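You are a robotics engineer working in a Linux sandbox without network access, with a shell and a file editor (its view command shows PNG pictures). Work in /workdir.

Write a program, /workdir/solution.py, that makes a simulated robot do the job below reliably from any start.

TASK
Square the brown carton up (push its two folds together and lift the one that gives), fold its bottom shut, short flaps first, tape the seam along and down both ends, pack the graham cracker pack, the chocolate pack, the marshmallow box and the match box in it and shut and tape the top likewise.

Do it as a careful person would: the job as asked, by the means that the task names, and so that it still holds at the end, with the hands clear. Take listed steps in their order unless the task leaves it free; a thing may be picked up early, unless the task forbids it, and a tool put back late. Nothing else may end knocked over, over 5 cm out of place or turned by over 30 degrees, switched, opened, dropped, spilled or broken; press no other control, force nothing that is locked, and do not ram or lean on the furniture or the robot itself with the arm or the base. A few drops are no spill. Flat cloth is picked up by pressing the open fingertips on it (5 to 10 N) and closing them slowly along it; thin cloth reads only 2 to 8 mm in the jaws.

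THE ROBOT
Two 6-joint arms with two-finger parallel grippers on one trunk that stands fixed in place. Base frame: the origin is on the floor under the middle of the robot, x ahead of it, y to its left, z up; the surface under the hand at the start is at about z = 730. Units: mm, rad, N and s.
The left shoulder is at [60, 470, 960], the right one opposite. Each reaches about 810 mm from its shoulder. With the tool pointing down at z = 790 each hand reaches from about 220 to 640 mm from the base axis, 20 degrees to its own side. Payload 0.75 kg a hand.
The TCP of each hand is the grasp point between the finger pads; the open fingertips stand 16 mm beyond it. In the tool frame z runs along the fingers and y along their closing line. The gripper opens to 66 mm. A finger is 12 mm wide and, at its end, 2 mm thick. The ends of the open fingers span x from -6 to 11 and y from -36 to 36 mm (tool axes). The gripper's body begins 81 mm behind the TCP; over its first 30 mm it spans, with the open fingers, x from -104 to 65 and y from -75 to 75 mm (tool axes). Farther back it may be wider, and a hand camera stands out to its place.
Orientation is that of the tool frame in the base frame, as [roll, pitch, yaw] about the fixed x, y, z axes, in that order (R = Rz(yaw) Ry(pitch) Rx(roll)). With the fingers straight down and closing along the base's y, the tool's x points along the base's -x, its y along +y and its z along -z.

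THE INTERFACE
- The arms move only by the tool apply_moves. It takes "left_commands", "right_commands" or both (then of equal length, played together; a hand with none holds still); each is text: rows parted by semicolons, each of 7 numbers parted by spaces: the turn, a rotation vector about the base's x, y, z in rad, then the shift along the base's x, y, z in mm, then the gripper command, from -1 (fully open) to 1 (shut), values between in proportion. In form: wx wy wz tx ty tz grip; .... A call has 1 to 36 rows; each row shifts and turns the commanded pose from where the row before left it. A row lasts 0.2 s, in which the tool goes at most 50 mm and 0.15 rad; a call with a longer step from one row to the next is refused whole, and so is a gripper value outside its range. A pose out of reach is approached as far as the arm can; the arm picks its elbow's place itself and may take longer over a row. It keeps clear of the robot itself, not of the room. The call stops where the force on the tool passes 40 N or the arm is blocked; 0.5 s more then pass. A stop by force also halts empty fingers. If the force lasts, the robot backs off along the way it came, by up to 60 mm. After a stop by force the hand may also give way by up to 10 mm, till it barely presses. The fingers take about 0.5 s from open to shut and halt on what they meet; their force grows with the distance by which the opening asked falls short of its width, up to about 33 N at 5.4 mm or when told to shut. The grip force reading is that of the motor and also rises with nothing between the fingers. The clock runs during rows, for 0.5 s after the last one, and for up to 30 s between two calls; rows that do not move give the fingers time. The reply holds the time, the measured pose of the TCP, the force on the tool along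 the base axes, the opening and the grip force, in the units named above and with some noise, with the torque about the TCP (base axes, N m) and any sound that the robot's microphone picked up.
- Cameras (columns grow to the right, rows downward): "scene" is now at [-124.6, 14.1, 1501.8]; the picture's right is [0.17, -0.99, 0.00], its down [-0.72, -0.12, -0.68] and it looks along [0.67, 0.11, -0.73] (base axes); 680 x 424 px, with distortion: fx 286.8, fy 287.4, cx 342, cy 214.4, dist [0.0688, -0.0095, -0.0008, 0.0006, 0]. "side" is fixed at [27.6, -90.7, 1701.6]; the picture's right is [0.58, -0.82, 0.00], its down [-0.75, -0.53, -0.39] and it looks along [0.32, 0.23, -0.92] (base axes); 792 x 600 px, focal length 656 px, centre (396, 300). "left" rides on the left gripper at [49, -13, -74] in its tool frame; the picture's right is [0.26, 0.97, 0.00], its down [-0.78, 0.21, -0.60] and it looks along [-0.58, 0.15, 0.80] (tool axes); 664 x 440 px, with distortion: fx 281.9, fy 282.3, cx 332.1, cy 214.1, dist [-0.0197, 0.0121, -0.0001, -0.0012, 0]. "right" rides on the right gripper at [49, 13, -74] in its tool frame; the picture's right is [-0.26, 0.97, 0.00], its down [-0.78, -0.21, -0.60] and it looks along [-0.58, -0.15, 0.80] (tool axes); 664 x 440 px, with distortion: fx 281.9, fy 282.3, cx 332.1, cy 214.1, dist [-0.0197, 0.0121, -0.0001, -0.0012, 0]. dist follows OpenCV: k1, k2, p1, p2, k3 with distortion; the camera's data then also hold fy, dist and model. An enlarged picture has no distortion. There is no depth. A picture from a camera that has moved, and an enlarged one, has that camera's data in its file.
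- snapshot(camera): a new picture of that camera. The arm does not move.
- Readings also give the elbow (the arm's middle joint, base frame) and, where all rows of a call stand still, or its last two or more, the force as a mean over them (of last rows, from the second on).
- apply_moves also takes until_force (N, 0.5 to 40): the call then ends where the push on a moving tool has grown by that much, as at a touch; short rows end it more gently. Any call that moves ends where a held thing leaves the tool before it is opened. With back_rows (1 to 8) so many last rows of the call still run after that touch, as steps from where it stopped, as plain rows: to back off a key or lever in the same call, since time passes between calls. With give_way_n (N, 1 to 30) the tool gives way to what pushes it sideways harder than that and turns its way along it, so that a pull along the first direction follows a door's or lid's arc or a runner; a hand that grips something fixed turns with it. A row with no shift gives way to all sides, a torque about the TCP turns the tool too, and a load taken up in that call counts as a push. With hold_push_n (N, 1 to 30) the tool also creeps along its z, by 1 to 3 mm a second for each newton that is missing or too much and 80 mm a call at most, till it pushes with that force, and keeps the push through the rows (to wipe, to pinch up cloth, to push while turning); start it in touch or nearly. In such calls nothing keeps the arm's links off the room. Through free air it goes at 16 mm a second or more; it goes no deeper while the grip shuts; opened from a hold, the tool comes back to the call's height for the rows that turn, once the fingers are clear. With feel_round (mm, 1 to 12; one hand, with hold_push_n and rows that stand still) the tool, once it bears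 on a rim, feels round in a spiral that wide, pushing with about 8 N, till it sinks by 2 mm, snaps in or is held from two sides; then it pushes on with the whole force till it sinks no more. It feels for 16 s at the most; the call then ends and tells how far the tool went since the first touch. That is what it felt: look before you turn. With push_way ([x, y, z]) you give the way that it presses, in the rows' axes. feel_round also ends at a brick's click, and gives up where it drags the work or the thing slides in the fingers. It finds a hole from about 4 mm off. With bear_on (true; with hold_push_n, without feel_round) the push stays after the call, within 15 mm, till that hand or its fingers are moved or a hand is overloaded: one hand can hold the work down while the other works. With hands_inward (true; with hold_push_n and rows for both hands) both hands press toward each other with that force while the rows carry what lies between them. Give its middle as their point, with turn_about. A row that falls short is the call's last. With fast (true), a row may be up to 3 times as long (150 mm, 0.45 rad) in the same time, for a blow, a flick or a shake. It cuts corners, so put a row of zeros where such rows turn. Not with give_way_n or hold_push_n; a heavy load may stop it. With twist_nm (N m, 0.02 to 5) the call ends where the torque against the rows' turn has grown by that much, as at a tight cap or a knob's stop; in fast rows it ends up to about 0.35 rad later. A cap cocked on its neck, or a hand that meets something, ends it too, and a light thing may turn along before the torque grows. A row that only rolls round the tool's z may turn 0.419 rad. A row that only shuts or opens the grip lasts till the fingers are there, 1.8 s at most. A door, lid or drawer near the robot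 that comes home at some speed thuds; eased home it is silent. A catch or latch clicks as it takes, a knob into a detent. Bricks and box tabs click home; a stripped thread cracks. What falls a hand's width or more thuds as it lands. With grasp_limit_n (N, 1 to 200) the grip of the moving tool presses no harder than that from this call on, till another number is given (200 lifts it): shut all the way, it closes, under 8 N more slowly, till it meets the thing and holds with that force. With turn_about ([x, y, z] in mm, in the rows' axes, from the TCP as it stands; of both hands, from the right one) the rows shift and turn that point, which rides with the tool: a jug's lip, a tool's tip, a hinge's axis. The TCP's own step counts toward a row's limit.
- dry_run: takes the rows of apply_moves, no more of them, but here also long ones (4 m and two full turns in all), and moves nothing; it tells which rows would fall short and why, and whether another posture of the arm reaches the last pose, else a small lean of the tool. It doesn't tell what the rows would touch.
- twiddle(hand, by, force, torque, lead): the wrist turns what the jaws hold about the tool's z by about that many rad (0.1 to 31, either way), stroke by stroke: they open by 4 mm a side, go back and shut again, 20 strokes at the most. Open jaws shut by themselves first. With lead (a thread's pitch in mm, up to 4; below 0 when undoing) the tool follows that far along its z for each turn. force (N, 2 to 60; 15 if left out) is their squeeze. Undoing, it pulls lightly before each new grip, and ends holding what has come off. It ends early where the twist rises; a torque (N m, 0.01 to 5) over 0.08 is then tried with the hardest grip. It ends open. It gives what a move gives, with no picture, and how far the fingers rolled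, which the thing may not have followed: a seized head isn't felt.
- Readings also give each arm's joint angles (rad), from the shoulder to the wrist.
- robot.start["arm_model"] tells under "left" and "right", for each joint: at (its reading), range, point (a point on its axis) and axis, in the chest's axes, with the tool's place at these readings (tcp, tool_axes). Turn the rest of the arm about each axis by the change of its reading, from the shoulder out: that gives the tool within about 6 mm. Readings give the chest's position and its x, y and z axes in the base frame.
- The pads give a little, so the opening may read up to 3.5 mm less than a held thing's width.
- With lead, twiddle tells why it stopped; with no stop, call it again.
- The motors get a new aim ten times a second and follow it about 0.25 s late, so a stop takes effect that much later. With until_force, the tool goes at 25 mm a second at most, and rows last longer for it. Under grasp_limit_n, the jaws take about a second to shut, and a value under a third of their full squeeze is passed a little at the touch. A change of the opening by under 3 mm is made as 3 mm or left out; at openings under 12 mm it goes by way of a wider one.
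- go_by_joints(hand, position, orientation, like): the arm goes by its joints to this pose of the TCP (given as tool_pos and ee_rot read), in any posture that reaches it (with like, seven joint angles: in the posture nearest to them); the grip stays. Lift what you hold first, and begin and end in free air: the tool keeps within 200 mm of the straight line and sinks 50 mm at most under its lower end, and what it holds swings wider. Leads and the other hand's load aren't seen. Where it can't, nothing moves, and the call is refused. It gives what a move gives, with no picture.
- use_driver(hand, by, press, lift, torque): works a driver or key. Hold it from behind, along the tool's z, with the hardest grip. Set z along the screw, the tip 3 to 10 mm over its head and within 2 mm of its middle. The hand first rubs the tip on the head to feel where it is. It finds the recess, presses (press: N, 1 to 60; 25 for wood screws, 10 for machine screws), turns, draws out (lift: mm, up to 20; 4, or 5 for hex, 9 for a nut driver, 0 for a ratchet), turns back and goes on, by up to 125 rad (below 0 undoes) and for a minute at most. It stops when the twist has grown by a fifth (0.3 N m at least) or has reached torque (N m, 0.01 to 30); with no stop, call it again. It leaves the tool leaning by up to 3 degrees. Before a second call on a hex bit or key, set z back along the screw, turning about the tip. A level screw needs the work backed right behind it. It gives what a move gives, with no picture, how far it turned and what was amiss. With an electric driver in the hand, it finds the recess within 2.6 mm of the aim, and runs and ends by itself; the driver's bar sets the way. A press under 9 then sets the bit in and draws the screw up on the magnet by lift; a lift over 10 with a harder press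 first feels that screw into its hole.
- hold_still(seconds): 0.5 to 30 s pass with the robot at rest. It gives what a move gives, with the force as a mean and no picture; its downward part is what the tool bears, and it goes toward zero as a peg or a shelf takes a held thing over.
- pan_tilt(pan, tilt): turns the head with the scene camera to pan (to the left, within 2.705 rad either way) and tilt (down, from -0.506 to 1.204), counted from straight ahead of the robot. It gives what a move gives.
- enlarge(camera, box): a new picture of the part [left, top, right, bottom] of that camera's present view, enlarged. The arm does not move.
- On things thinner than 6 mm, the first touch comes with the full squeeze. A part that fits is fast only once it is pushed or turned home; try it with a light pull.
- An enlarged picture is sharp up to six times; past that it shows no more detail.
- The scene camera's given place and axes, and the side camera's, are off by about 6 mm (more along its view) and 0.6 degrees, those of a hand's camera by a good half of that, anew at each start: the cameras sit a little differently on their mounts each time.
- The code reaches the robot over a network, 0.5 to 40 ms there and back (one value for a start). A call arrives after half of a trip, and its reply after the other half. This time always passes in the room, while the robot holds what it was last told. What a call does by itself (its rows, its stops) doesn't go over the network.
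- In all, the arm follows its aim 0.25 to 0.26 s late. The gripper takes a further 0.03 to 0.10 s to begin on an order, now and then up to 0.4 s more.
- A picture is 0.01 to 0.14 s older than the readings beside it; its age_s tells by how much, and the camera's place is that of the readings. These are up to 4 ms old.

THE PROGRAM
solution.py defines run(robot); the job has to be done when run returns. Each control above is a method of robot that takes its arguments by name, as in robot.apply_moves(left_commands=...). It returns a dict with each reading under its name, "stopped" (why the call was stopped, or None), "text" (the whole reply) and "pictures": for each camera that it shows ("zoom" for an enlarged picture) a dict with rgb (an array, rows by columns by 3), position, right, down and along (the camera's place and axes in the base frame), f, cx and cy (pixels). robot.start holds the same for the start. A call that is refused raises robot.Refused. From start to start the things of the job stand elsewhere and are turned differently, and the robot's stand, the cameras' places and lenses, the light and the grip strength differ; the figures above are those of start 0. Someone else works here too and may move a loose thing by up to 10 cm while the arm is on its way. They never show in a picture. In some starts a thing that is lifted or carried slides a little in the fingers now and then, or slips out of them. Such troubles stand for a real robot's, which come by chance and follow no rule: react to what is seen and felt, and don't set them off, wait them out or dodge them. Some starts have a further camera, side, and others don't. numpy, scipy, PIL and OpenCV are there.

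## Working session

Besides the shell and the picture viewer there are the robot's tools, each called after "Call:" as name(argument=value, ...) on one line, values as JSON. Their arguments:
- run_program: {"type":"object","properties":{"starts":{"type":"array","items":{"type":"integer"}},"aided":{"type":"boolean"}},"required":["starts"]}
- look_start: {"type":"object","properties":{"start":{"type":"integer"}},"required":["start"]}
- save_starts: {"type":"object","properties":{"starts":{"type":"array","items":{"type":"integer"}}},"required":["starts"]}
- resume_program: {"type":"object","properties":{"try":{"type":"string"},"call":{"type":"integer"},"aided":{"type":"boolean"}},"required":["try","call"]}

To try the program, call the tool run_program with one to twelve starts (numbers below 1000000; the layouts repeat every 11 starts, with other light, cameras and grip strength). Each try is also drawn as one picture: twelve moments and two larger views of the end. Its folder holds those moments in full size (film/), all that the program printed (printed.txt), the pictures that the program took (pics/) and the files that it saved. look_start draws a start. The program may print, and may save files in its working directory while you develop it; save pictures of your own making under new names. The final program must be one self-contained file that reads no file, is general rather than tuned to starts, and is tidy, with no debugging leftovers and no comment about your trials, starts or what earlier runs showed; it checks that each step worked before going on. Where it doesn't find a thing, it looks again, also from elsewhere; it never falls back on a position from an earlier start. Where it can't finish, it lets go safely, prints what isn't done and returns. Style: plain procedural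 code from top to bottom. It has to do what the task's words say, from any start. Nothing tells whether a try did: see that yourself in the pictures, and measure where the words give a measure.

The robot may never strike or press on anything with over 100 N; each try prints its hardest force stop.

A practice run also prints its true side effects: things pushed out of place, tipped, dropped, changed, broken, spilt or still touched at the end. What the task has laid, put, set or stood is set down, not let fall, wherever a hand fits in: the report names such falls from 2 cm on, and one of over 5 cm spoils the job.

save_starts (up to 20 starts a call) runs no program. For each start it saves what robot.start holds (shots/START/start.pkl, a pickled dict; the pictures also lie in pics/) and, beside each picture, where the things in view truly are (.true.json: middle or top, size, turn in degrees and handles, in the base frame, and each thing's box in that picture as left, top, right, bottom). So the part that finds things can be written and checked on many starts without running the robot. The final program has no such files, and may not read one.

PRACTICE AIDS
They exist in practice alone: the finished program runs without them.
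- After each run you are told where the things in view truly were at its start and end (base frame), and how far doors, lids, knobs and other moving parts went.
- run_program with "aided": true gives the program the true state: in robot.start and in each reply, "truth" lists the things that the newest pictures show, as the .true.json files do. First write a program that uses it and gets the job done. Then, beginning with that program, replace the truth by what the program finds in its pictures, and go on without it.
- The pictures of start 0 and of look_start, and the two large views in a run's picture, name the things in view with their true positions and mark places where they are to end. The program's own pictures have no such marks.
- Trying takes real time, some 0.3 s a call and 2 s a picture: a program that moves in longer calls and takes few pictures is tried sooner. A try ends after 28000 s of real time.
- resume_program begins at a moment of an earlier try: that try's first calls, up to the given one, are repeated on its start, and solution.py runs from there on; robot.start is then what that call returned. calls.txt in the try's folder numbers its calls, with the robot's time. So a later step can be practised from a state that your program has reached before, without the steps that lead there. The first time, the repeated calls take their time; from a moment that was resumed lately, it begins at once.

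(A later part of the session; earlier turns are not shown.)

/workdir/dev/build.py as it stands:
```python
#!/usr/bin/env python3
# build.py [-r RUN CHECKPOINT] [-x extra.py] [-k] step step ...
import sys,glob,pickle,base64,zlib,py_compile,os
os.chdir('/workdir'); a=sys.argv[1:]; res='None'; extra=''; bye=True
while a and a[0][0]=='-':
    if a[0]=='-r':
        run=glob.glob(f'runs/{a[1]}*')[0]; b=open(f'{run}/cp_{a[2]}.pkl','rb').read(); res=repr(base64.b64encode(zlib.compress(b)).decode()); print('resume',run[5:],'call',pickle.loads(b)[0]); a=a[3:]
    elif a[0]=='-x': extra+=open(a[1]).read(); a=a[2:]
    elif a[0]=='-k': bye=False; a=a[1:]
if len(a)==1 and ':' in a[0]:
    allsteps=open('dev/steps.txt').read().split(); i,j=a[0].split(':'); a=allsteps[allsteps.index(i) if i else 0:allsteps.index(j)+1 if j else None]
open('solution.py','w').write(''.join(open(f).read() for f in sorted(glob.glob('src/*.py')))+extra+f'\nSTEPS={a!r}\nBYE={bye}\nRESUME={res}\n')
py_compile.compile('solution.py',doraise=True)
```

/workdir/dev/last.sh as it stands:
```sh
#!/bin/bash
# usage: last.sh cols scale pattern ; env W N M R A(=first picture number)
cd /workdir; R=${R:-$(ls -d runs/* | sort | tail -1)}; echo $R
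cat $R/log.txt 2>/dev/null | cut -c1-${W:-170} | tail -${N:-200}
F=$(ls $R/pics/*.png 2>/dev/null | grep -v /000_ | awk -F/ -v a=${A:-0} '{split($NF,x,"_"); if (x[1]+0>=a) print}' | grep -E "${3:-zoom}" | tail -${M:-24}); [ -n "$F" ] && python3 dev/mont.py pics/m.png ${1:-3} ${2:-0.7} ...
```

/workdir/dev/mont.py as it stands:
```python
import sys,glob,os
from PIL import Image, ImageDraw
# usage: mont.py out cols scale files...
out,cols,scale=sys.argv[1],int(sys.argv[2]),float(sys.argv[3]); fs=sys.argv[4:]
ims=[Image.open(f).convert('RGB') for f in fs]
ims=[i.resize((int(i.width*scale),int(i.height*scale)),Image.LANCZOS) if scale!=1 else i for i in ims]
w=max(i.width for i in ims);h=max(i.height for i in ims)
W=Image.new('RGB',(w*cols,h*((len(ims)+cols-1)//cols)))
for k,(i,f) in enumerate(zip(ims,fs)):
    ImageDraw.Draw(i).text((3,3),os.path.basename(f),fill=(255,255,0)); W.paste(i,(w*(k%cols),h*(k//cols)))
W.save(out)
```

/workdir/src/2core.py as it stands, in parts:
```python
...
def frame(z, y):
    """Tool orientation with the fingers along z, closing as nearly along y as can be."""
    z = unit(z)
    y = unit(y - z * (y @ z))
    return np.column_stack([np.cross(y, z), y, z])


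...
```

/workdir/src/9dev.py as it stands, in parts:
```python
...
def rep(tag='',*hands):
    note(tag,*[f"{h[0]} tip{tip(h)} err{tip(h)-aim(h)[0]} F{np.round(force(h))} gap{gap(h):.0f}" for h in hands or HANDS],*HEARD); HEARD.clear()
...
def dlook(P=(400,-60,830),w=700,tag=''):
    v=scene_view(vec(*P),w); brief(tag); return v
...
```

View /workdir/pics/m.png

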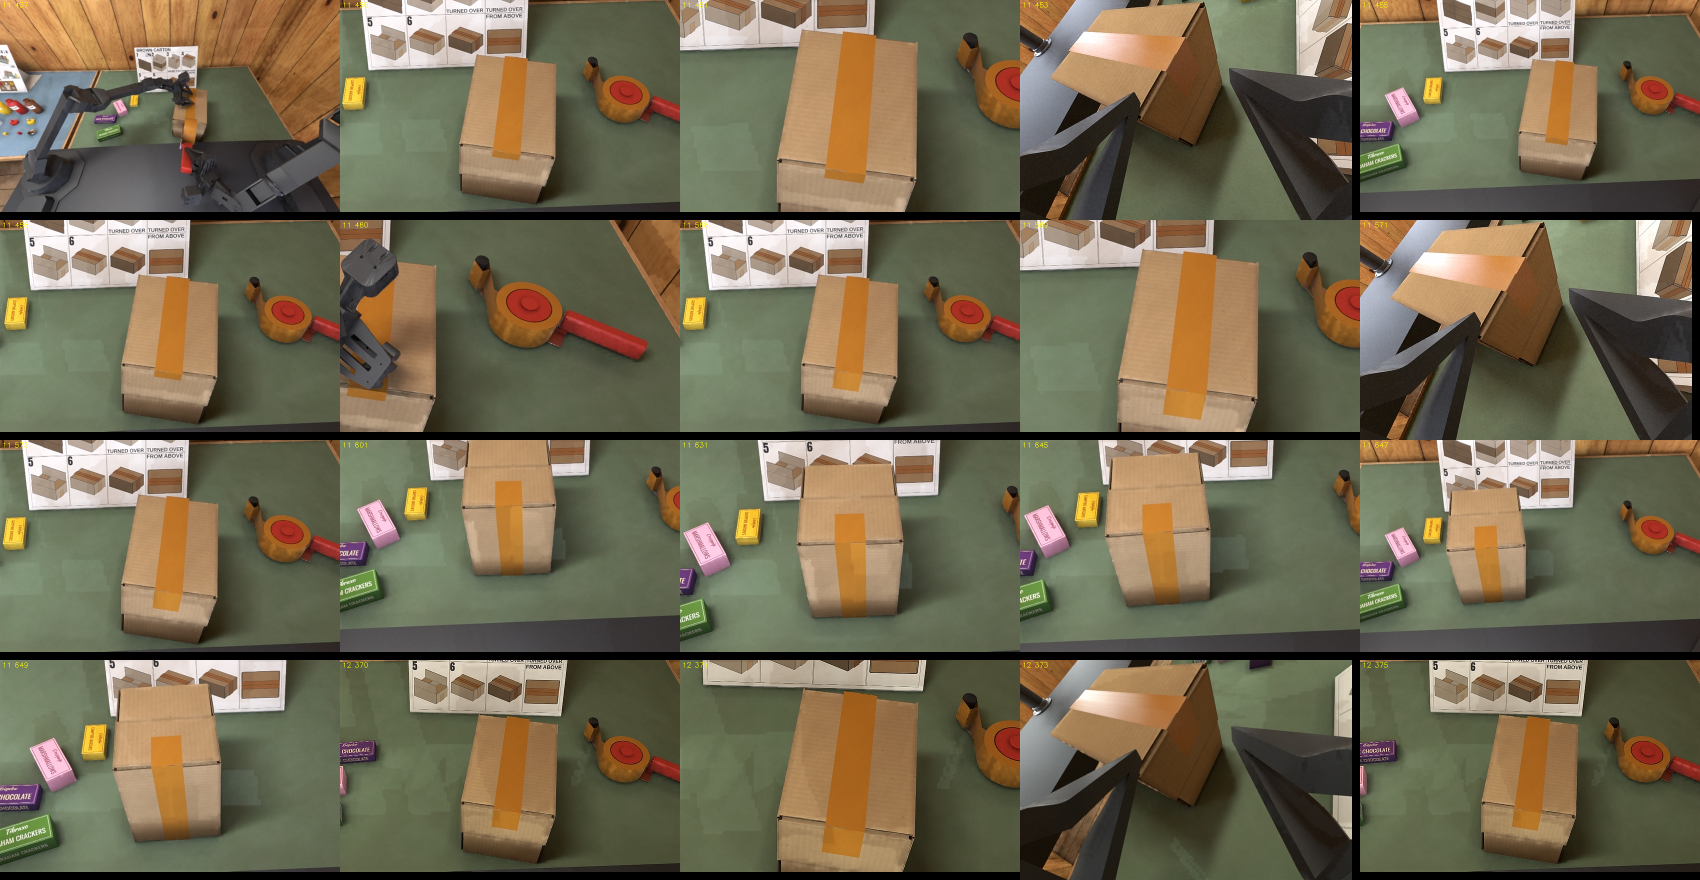

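```bash
cd /workdir; cat > /tmp/x.py <<'E'

_mv=move
def move(*a,**k):
    r=_mv(*a,**k)
    import inspect
    f=inspect.stack(0)[1]
    if f.function=='quarter_turn' and k.get('step') in (10,16) or f.function=='quarter_turn' and 'part' in f.frame.f_locals:
        rep('   mv'); dlook((400,0,880),600)
    return r
E
python3 dev/build.py -r 093_start11 tape_seam -x /tmp/x.py turn_over
```

```text
resume 093_start11 call 572
```

Call:
resume_program(try="093_start11", call=572, aided=true)

```text
start 11: the program ran to its end; ended at 1101 s after 72 calls; force stops 0; side effects: none; picture: runs/094_start11/film.png
truly, at the start (base frame, mm): brown carton middle [384.0, -29.0, 732.0], turned -94.0 degrees; graham cracker pack middle [295.0, 337.0, 750.0], turned -72.0 degrees; brown carton inside top [340.0, -26.0, 813.0], turned -94.0 degrees; chocolate pack middle [383.0, 172.0, 743.0], turned -79.0 degrees; marshmallow box middle [476.0, 308.0, 751.0], turned -150.0 degrees; match box middle [539.0, 140.0, 743.0], turned 140.0 degrees; brown carton front bottom flap middle [293.0, -23.0, 732.0], turned to 0.0 degrees (shut 90.0, open 0.0); brown carton left bottom flap middle [299.0, 12.0, 738.0], turned to 0.0 degrees (shut 90.0, open 0.0); brown carton back bottom flap middle [282.0, -182.0, 741.0], turned to 0.0 degrees (shut 90.0, open 0.0); brown carton left wall middle [386.0, 6.0, 738.0], turned to 2.0 degrees (shut 90.0, open 0.0); brown carton back wall middle [373.0, -188.0, 741.0], turned to 178.0 degrees (shut 90.0, open 0.0); brown carton left top flap middle [474.0, 0.0, 738.0], turned to 0.0 degrees (shut 90.0, open 0.0); brown carton front top flap middle [475.0, -35.0, 732.0], turned to 0.0 degrees (shut 90.0, open 0.0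); brown carton back top flap middle [464.0, -195.0, 741.0], turned to 0.0 degrees (shut 90.0, open 0.0)
truly, at the end (base frame, mm): brown carton middle [364.0, 78.0, 848.0], turned -90.0 degrees; graham cracker pack middle [295.0, 337.0, 750.0], turned -72.0 degrees; brown carton inside top [319.0, -4.0, 849.0], turned -90.0 degrees; chocolate pack middle [398.0, 387.0, 743.0], turned -90.0 degrees; marshmallow box middle [476.0, 308.0, 751.0], turned -150.0 degrees; match box middle [543.0, 226.0, 743.0], turned -179.0 degrees; red tape gun middle [469.0, -465.0, 759.0], turned 55.0 degrees
truly, parts that move: brown carton front bottom flap turns from 90 (shut) to 0 (open) degrees: 0 at the start, 0 to 90.3 on the way, 90.2 at the end; brown carton left bottom flap turns from 90 (shut) to 0 (open) degrees: 0 at the start, 0 to 143.6 on the way, 89.9 at the end; brown carton back bottom flap turns from 90 (shut) to 0 (open) degrees: 0 at the start, -14.2 to 90.3 on the way, 90.2 at the end; brown carton left wall turns from 90 (shut) to 0 (open) degrees: 2 at the start, 2 to 135 on the way, 89.4 at the end; brown carton back wall turns from 90 (shut) to 0 (open) degrees: 178 at the start, 45 to 178 on the way, 90.6 at the end; brown carton left top flap turns from 90 (shut) to 0 (open) degrees: 0 at the start, 0 to 0.2 on the way, 0.2 at the end; brown carton front top flap turns from 90 (shut) to 0 (open) degrees: 0 at the start, -4.9 to 3.5 on the way, 1.3 at the end; brown carton back top flap turns from 90 (shut) to 0 (open) degrees: 0 at the start, -1.9 to 6.5 on the way, -0.5 at the end
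```

```bash
cd /workdir; W=200 M=18 dev/last.sh 6 0.42 | sed 's/ [a-z]*f=90//g'
```

```text
runs/094_start11
== turn_over call 572 t 980.0
   box [ 363.8 -127.5  -12.1] [0.7 0.7 0.4] 128 474 1 true [ 362. -130.] -12
   mv l tip[384.1 -42.2 867.7] err[ 4.   9.  -8.3] F[-4. 13. -1.] gap0 r tip[ 348.8 -208.3  873. ] err[ 1.3 -4.6 -3. ] F[-0. -5. -4.] gap0
   T  C[380, -50, 872] yaw168 tilt90 lw=89
   mv l tip[386.2 -10.9 905.4] err[ 4.9  7.7 -6.6] F[ 6. -2. -2.] gap0 r tip[ 357.2 -178.4  908.8] err[ 0.4 -5.8 -3.2] F[ 3. -2. -0.] gap0
   T  C[382, -19, 905] yaw171 tilt91 lw=89
   part 0.2 78 1.0
   mv l tip[384.7  20.1 907. ] err[ 2.1  5.8 -5. ] F[ 5. -1. -1.] gap0 r tip[ 369.7 -149.4  906.7] err[ 3.6 -7.6 -5.3] F[-0. -4.  3.] gap0
   T  C[385, 12, 902] yaw175 tilt90 lw=89
   part 0.5 78.5 0.2
   mv l tip[387.7  51.6 912.3] err[3.9 5.  0.3] F[1. 1. 1.] gap0 r tip[ 381.6 -118.8  907.9] err[ 6.  -8.5 -4.1] F[-0. -5.  4.] gap0
   T  C[386, 43, 902] yaw177 tilt90 ftf=3 lw=89
   part 0.8 78.6 0.3
   mv l tip[389.1  84.4 911.9] err[ 4.1  5.7 -0.1] F[-0.  5.  4.] gap0 r tip[393.4 -86.5 912.6] err[ 8.4 -7.8  0.6] F[ -2. -13.   6.] gap0
   T  C[390, 77, 902] yaw-180 tilt90 ftf=4 lw=89
   part 1.0 78.7 0.4
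   mv l tip[387.8  84.3 866.4] err[ 2.8  5.4 -2.1] F[-2.  9.  2.] gap0 r tip[393.1 -86.9 866.9] err[ 8.1 -8.  -1.6] F[-2. -9.  4.] gap0
   T  C[386, 77, 885] yaw-180 tilt90 lw=89
   mv l tip[387.4  83.7 843. ] err[ 2.4  4.8 -2.5] F[-2.  9.  3.] gap0 r tip[393.  -87.7 843.2] err[ 8.  -8.8 -2.3] F[-1. -8.  3.] gap0
   T  C[381, 76, 869] yaw-179 tilt90 lw=89
   mv l tip[385.5 133.7 850.4] err[ 0.5 -1.3  1.9] F[ 1. -3. -4.] gap0 r tip[ 388.9 -136.5  847. ] err[ 3.9 -1.5 -1.5] F[ 0.  3. -4.] gap0
   T  C[376, 76, 848] yaw-90 tilt89 lw=89
   box [326.8  -2.6   0.9] [0.8 0.5 0.5] 243 346 0 true [331.  -6.] -90 
   mv l tip[386.8  82.6 928. ] err[ 3.3  6.3 -2.5] F[-1.  7. -2.] gap0 r tip[389.2 -86.7 926.2] err[ 3.1 -7.  -4.3] F[ 0. -6. -4.] gap0
   T  C[377, 75, 867] yaw180 tilt90 lw=89
   mv l tip[377.8  83.  927.8] err[ 1.3  6.3 -2.2] F[ 5. -1.  0.] gap0 r tip[381.9 -86.4 924.9] err[ 3.6 -7.2 -5.1] F[ 6.  0. -1.] gap0
   T  C[369, 75, 867] yaw87 tilt90 lw=89
   part 0.2 78 0.5
   mv l tip[370.2  82.2 926.8] err[ 0.9  4.7 -3.2] F[ 4. -1. -1.] gap0 r tip[373.9 -86.9 925.1] err[ 3.4 -7.9 -4.9] F[ 4.  0. -1.] gap0
   T  C[374, 75, 866] yaw2 tilt90 lw=89
   part 0.5 78.3 -0.4
   mv l tip[362.4  82.9 925.4] err[ 0.2  5.2 -4.6] F[ 3. -2. -2.] gap0 r tip[367.2 -86.6 923.6] err[ 4.4 -8.2 -6.4] F[ 3.  2. -1.] gap0
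   T  C[351, 75, 862] yaw-179 tilt90 lw=89
   part 0.8 78.1 0.4
   mv l tip[356.8  83.8 924.8] err[ 1.8  5.6 -5.2] F[2. 4. 2.] gap0 r tip[361.1 -86.2 924.5] err[ 6.1 -8.  -5.5] F[ 0. -4.  2.] gap0
   T  C[358, 77, 857] yaw2 tilt90 lw=89
   part 1.0 78.3 0.5
   mv l tip[358.6  84.6 807.9] err[ 3.6  6.1 -0.1] F[-1. 10.  5.] gap0 r tip[364.4 -86.5 806.5] err[ 9.4 -8.  -1.5] F[ -3. -11.   6.] gap0
   T  C[364, 78, 848] yaw-90 tilt89 lw=89
   mv l tip[358.   84.  784.1] err[ 3.   5.5 -0.9] F[-1.  9.  6.] gap0 r tip[364.4 -87.5 784.7] err[ 9.4 -8.9 -0.3] F[ -2. -12.   7.] gap0
   T  C[364, 78, 848] yaw-90 tilt89 lw=89
   mv l tip[354.  133.6 789.6] err[-1.  -1.4  1.6] F[ 1. -3. -4.] gap0 r tip[ 357.9 -137.   787.8] err[ 2.9 -2.  -0.2] F[ 1.  2. -4.] gap0
   T  C[364, 78, 848] yaw-90 tilt89 lw=89
== end call 643 t 1098.7
```

View /workdir/pics/m.png

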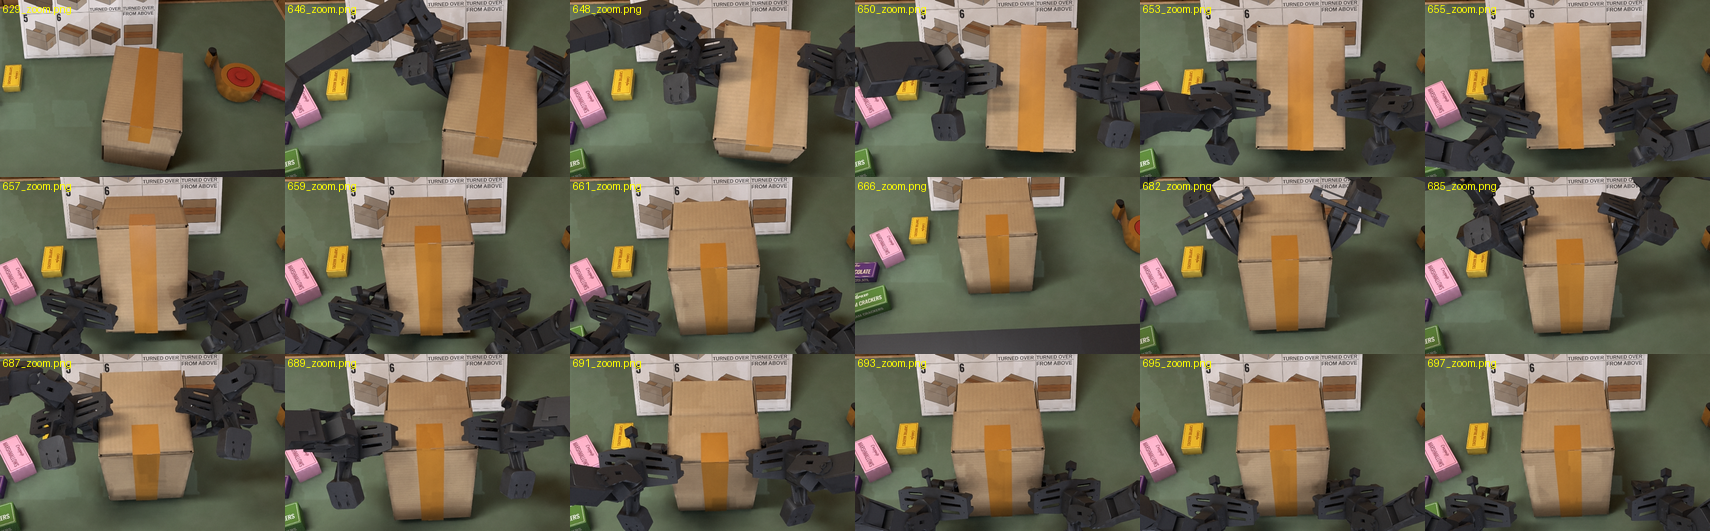

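```bash
cd /workdir; wc -l src/*.py; cat src/1kin.py src/2core.py
```

```text
   99 src/1kin.py
  305 src/2core.py
  197 src/3see.py
   93 src/4survey.py
  170 src/5things.py
  145 src/6square.py
  161 src/7flaps.py
  209 src/8atape.py
   79 src/8bturn.py
   77 src/8cpack.py
   27 src/8drun.py
   75 src/9dev.py
 1637 total
import cv2
import numpy as np
from scipy.optimize import least_squares
from scipy.spatial.transform import Rotation

HANDS = ('left', 'right')
X, Y, Z = np.eye(3)
SHOULDER = {'left': np.array([60., 470., 960.]), 'right': np.array([60., -470., 960.])}
JOINT_SIGN = {'left': np.array([-1, 1, 1, -1, 1, -1]), 'right': np.ones(6)}
JOINT_LOW = np.array([-3.03, -1.79, 0.06, -3.03, -1.81, -3.03])
JOINT_HIGH = np.array([3.03, 1.20, 3.08, 3.03, 2.17, 3.03])
UPPER_ARM, ELBOW_LEAN, FOREARM, WRIST = 305.85, 0.196, 300., 199.7
TIP = 16.
DECK_FRONT, DECK_TOP = 190., 836.
HAND_HULL = np.array([[0, 34, 16], [0, -34, 16], [0, 75, -90], [0, -75, -90], [-104, 0, -100], [65, 0, -85],
                      [0, 35, -200], [0, -35, -200], [35, 0, -200], [-35, 0, -200]], float)
HAND_POINTS = np.array([a + (b - a) * t for a in HAND_HULL for b in HAND_HULL for t in (0, 0.25, 0.5)])
TOOL_IN_WRIST = np.array([[0., 0., 1.], [0., 1., 0.], [-1., 0., 0.]])

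joint_offset = {hand: np.zeros(6) for hand in HANDS}


def vec(*a):
    return np.array(a, float)


def unit(v):
    return np.asarray(v, float) / np.linalg.norm(v)


def about(axis, angle):
    """Rotation by an angle in rad about a unit axis."""
    x, y, z = axis
    k = np.array([[0, -z, y], [z, 0, -x], [-y, x, 0]])
    return np.eye(3) + np.sin(angle) * k + (1 - np.cos(angle)) * k @ k


def turn(axis, degrees):
    return about(axis, np.radians(degrees))


def rotvec(R):
    return Rotation.from_matrix(R).as_rotvec()


def rotation(v):
    return cv2.Rodrigues(np.asarray(v, float))[0]


def wrap(a):
    return (a + np.pi) % (2 * np.pi) - np.pi


def forward(hand, q):
    upper = about(Z, q[0]) @ about(Y, q[1] + ELBOW_LEAN)
    fore = about(Z, q[0]) @ about(Y, q[1] + q[2] - np.pi / 2)
    R = fore @ about(X, q[3]) @ about(Y, q[4]) @ about(X, q[5]) @ TOOL_IN_WRIST
    return SHOULDER[hand] + UPPER_ARM * upper[:, 2] + FOREARM * fore[:, 0] + WRIST * R[:, 2], R


def inverse(hand, p, R, like):
    """Joint angles for a pose, in the posture nearest to `like`; None where there are none."""
    w = p - WRIST * R[:, 2] - SHOULDER[hand]
    d = np.linalg.norm(w)
    hull = p + HAND_HULL @ R.T
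    if not 120 < d < UPPER_ARM + FOREARM - 3 or np.any((hull[:, 0] < DECK_FRONT) & (hull[:, 2] < DECK_TOP)):
        return None
    heading = np.arctan2(w[1], w[0])
    lean = np.arctan2(np.hypot(w[0], w[1]), w[2])
    at_shoulder = np.arccos((UPPER_ARM ** 2 + d * d - FOREARM ** 2) / (2 * UPPER_ARM * d))
    at_elbow = np.arccos((UPPER_ARM ** 2 + FOREARM ** 2 - d * d) / (2 * UPPER_ARM * FOREARM))
    q1 = lean - at_shoulder - ELBOW_LEAN
    q2 = np.pi - at_elbow + ELBOW_LEAN
    M = (about(Z, heading) @ about(Y, q1 + q2 - np.pi / 2)).T @ R @ TOOL_IN_WRIST.T
    q4 = np.arccos(np.clip(M[0, 0], -1, 1))
    q3, q5 = np.arctan2(M[1, 0], -M[2, 0]), np.arctan2(M[0, 1], M[0, 2])
    q = vec(heading, q1, q2, q3, q4, q5)
    if like is not None:
        wrists = [like[3:] + wrap(wrist - like[3:]) for wrist in (q[3:], vec(q3 + np.pi, -q4, q5 + np.pi))]
        q[3:] = min(wrists, key=lambda wrist: np.abs(wrist - like[3:]).sum())
    motors = q - joint_offset[hand]
    return q if np.all(motors > JOINT_LOW) and np.all(motors < JOINT_HIGH) else None


def follow(hand, tips, R, q):
    """The next posture on a path; where the wrist is nearly straight, the tool may lean a little off."""
    wanted = R
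    for _ in range(4):
        reached = inverse(hand, tips - TIP * R[:, 2], R, q)
        if reached is None or abs(reached[3] - q[3]) < 0.3:
            break
        roll = q[3] + np.clip(reached[3] - q[3], -0.2, 0.2)
        fore = about(Z, reached[0]) @ about(Y, reached[1] + reached[2] - np.pi / 2) @ about(X, roll)
        bend = np.arctan2(-fore[:, 2] @ wanted[:, 2], fore[:, 0] @ wanted[:, 2])
        rest = (fore @ about(Y, bend)).T @ wanted @ TOOL_IN_WRIST.T
        R = fore @ about(Y, bend) @ about(X, np.arctan2(rest[2, 1], rest[1, 1])) @ TOOL_IN_WRIST
    if reached is None or np.abs(reached - q).max() > 0.5 or R[:, 2] @ wanted[:, 2] < 0.99:
        return None
    return reached


# ---------------------------------------------------------------- moving the arms

TABLE, LEAFLET_FOOT = 730., 590.
DOWN = np.diag([-1., 1., -1.])
state = {}


class Trouble(Exception):
    """A step cannot be done."""


def need(condition, trouble):
    if not condition:
        raise Trouble(trouble)


def frame(z, y):
    """Tool orientation with the fingers along z, closing as nearly along y as can be."""
    z = unit(z)
    y = unit(y - z * (y @ z))
    return np.column_stack([np.cross(y, z), y, z])


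def leaning(toward, degrees):
    """Finger direction: down, with the tips ahead in a level direction."""
    return -Z * np.cos(np.radians(degrees)) + toward * np.sin(np.radians(degrees))


def read_pose(hand):
    """The TCP's pose as the motors tell it."""
    reading = state['reading']
    return np.array(reading[hand + '_tool_pos']), Rotation.from_euler('xyz', reading[hand + '_ee_rot']).as_matrix()


def read_joints(hand):
    rough = np.array(state['reading'][hand + '_joint angles'])[[0, 1, 3, 4, 5, 6]] * JOINT_SIGN[hand]
    fine = inverse(hand, *read_pose(hand), rough)
    return rough if fine is None or np.abs(fine - rough).max() > 0.01 else fine


def joints(hand):
    return read_joints(hand) + joint_offset[hand]


def tip_pose(hand):
    """Where the fingertips' end is, and the tool's orientation."""
    p, R = forward(hand, joints(hand))
    return p + TIP * R[:, 2], R


def tip(hand):
    return tip_pose(hand)[0]


def force(hand):
    return np.array(state['reading'][hand + '_contact_force'])


def gap(hand):
    return state['reading'][hand + '_finger_gap']


def aim(hand):
    """The fingertip pose that the hand was last sent to."""
    p, R = forward(hand, state[hand]['q'])
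    return p + TIP * R[:, 2], R


def lag(hand):
    """How far the fingertips are held back from their aim."""
    return aim(hand)[0] - tip(hand)


def with_play(hand):
    """The joint command that brings a joint to its aim against friction and sag."""
    arm = state[hand]
    q = arm['q']
    p, R = forward(hand, q)
    elbow = UPPER_ARM * np.sin(q[1] + ELBOW_LEAN) / 100
    load = np.linalg.norm((p - 100 * R[:, 2] - SHOULDER[hand])[:2]) / 100
    up = vec(3.5, 11.5 - 4.9 * elbow - 0.4 * load, -1.5, 4, 10, 4) / 1000
    down = vec(-3, -9.5 - 6.5 * elbow - 4 * load, -19, -4, 0, -4) / 1000
    command = q - joint_offset[hand] + arm['trim'] + (up + down) / 2 + arm['way'] * (up - down) / 2
    return np.clip(command, JOINT_LOW, JOINT_HIGH)


def next_rows(hands):
    """The rows that take the hands' commanded poses to their joint commands."""
    steps = {}
    for hand in hands:
        arm = state[hand]
        p, R = forward(hand, with_play(hand))
        steps[hand] = np.r_[rotvec(R @ arm['sent'][1].T), p - arm['sent'][0]]
        arm['sent'] = p, R
    count = 1 + int(max(max(np.linalg.norm(s[:3]) / 0.148, np.linalg.norm(s[3:]) / 49) for s in steps.values()))
    return {hand: [' '.join('%.5f' % v for v in np.r_[s / count, np.clip(1 - state[hand]['gap'] / 33, -1, 1)])] * count
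            for hand, s in steps.items()}


def take_over(hand):
    """Give the hand a known commanded pose, where it has come to rest."""
    p, R = read_pose(hand)
    p = p + 3 * Z
    try:
        state['reading'] = state['robot'].go_by_joints(hand=hand, position=list(p),
                                                       orientation=list(state['reading'][hand + '_ee_rot']))
    except state['robot'].Refused:
        pass
    state[hand].update(q=joints(hand), way=np.zeros(6), trim=np.zeros(6), sent=(p, R))


def send(rows, **options):
    """Play rows for one or both hands; True unless the robot stopped them."""
    for first in range(0, len(next(iter(rows.values()))), 36):
        commands = {hand + '_commands': ';'.join(r[first:first + 36]) for hand, r in rows.items()}
        state['reading'] = state['robot'].apply_moves(**commands, **options)
        state['rips'] += sum(line.count('rip') for line in state['reading']['text'].splitlines() if line.startswith('heard'))
        if state['reading']['stopped'] or 'out of reach' in state['reading']['text']:
            note('   STOP', state['reading']['stopped'] or [l[:200] for l in state['reading']['text'].splitlines() if 'out of reach' in l], [np.round(joints(h), 2).tolist() for h in rows])
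            state['halted'] = state['reading']['stopped']
            for hand in HANDS:
                take_over(hand)
            return False
    return True


def plan(paths, step, start=None):
    """Joint angles, row by row, along straight lines through fingertip poses; None if out of reach."""
    q = {hand: state[hand]['q'] if start is None else start[hand] for hand in paths}
    planned = {hand: [] for hand in paths}
    for k in range(max(len(path) for path in paths.values())):
        legs, count = {}, 1
        for hand, path in paths.items():
            p, R = forward(hand, q[hand])
            p = p + TIP * R[:, 2]
            goal, attitude = path[min(k, len(path) - 1)]
            legs[hand] = p, R, goal - p, rotvec(attitude @ R.T)
            count = max(count, np.linalg.norm(goal - p) / step, np.linalg.norm(legs[hand][3]) * 330 / step)
        count = int(np.ceil(count - 1e-3))
        for hand, (p, R, shift, spin) in legs.items():
            for part in np.arange(1, count + 1) / count:
                attitude = rotation(spin * part) @ R
                reached = follow(hand, p + shift * part, attitude, q[hand])
                if reached is None:
                    note('   unreachable', hand, p + shift * part, attitude[:, 2], np.round(q[hand], 2).tolist()) if start is None and (step < 30 or len(paths) > 1) else 0
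                    return None
                q[hand] = reached
                planned[hand].append(reached)
    return planned


def play(planned, tries=3):
    """Go through planned postures; where the arm merely fell short of one, go on from the next."""
    rows = {hand: [] for hand in planned}
    for postures in zip(*planned.values()):
        for hand, q in zip(planned, postures):
            arm = state[hand]
            change = q - arm['q']
            arm['way'] = np.clip(arm['way'] + change / 0.001, -1, 1)
            arm['trim'] = arm['trim'] * np.exp(-np.abs(change).max() / 0.5)
            arm['q'] = q
        for hand, more in next_rows(planned).items():
            rows[hand] += more
    if send(rows):
        return True
    if state['halted'] or tries == 1:
        return False
    reached = np.argmin(sum(np.abs(np.array(planned[hand]) - joints(hand)).sum(axis=1) for hand in planned))
    return play({hand: postures[reached + 1:] or postures[-1:] for hand, postures in planned.items()}, tries - 1)


def move(left=None, right=None, step=30.):
    """Move one or both hands through fingertip poses (position, orientation), in step with each other."""
    paths = {hand: path if isinstance(path, list) else [path]
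             for hand, path in zip(HANDS, (left, right)) if path is not None}
    planned = plan(paths, step)
    need(planned, 'a pose is out of reach')
    return play(planned)


def go(hand, path, step=30.):
    return move(**{hand: path}, step=step)


def shift(hand, by, step=30.):
    p, R = aim(hand)
    return go(hand, (p + by, R), step)


def settle(*hands, within=1.0):
    """Trim the joint commands of free hands till the tips read where they were sent."""
    for _ in range(5):
        astray = [hand for hand in hands if np.linalg.norm(tip(hand) - aim(hand)[0]) > within]
        for hand in astray:
            arm = state[hand]
            error = np.clip(arm['q'] - joints(hand), -0.03, 0.03)
            off = np.abs(error) > vec(1, 1, 1.3, 3, 2.5, 8) * within / 1000
            onward = error * arm['way'] > 0
            arm['trim'] = arm['trim'] + off * error * np.where(onward, 0.9, 0.4)
            arm['way'] = np.where(off, np.sign(error), arm['way'])
        if not astray or not send(next_rows(astray)):
            return


def creep(ways, most, give=4., step=2.):
    """Advance hands, each along its own way, till they bear on something; whether all did."""
    for _ in range(int(most / step)):
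        if not move(**{hand: (aim(hand)[0] + step * way, aim(hand)[1]) for hand, way in ways.items()}):
            return False
        ways = {hand: way for hand, way in ways.items() if lag(hand) @ way < give}
        if not ways:
            return True
    return False


def raised(pose, height):
    return pose[0] + height * Z, pose[1]


def together(poses):
    """Paths for both hands from a list of poses for both."""
    return {hand: [pose[hand] for pose in poses] for hand in HANDS}


def jaws(left=None, right=None, **options):
    """Set the openings, in mm."""
    openings = {hand: opening for hand, opening in zip(HANDS, (left, right)) if opening is not None}
    for hand, opening in openings.items():
        state[hand]['gap'] = opening
    return send(next_rows(openings), **options)


def posture(hand, pose, like=None):
    """Joint angles for a fingertip pose, with the wrist bent its usual way; None if out of reach."""
    p, R = pose
    return inverse(hand, p - TIP * R[:, 2], R, like)


def ease(hand, pose):
    """How far, in rad, the joints are from their limits and the elbow from straight at a pose; 0 if out of reach."""
    q = posture(hand, pose)
    return 0 if q is None else min((q - JOINT_LOW).min(), (JOINT_HIGH - q).min(), q[2] - 0.4)


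def blend(start, goal):
    """Postures, row by row, along a line in joint space; while the wrist passes through straight, the other joints wait."""
    stops = [start, goal]
    if start[4] * goal[4] < 0:
        straight = start + (goal - start) * start[4] / (start[4] - goal[4])
        stops[1:1] = [np.r_[straight[:4], 0.25 * np.sign(q[4]), straight[5]] for q in stops]
    return [q for a, b in zip(stops, stops[1:])
            for q in np.linspace(a, b, 2 + int(np.abs((b - a) * vec(15, 15, 12, 8, 8, 8)).max()))[1:]]


def swing(hand, pose, like=None):
    """Go through free air to a fingertip pose, along a line in joint space."""
    goal = posture(hand, pose, like)
    need(goal is not None, 'a pose is out of reach')
    return play({hand: blend(state[hand]['q'], goal)})


def begin(robot):
    state.update(robot=robot, reading=robot.start, rips=0,
                 full={hand: [0, 0, *robot.start['pictures'][hand]['rgb'].shape[1::-1]] for hand in HANDS})
    for hand in HANDS:
        state[hand] = {'gap': 66. if gap(hand) > 63 else max(gap(hand) - 8, 0)}
        take_over(hand)


def touches(bulk, points):
    """Whether any point is in or close to an upright block: the middle of its foot, its way and its extents."""
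    middle, way, size = bulk
    local = (points - middle) @ np.column_stack([way, np.cross(Z, way), Z])
    return np.any(np.all(np.abs(local) < size + 12, axis=1))


def clear(hand, postures):
    """Whether the hand stays off the carton, and well above the table, in all these postures."""
    for q in postures:
        p, R = forward(hand, q)
        hull = p + HAND_POINTS @ R.T
        if np.any(hull[:, 2] < TABLE + 68) or np.any((hull[:, 0] < DECK_FRONT) & (hull[:, 2] < DECK_TOP)):
            return False
        if np.any((hull[:, 0] > LEAFLET_FOOT + 0.7 * (hull[:, 2] - TABLE)) & (np.abs(hull[:, 1] + 90) < 300)):
            return False
        if 'bulk' in state and touches(state['bulk'], hull):
            return False
    return True


def travel(hand, pose, like=None):
    """Go to a fingertip pose, over the carton and the things on the table."""
    start, goal = state[hand]['q'], posture(hand, pose, like)
    need(goal is not None, 'a pose is out of reach')
    for first, last in sorted(((a, b) for a in range(0, 300, 40) for b in range(0, 300, 40)), key=sum):
        rise = plan({hand: [(aim(hand)[0] + first * Z, aim(hand)[1])]}, 30.)
        sink = plan({hand: [(pose[0] + last * Z, pose[1])]}, 30., {hand: goal})
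        if rise and sink:
            across = blend(rise[hand][-1], sink[hand][-1])
            if clear(hand, across):
                way = (rise[hand] if first else []) + across + (sink[hand][-2::-1] + [goal] if last else [])
                return need(play({hand: way}), 'the %s hand was stopped on its way' % hand)
    raise Trouble('the %s hand finds no free way' % hand)
```

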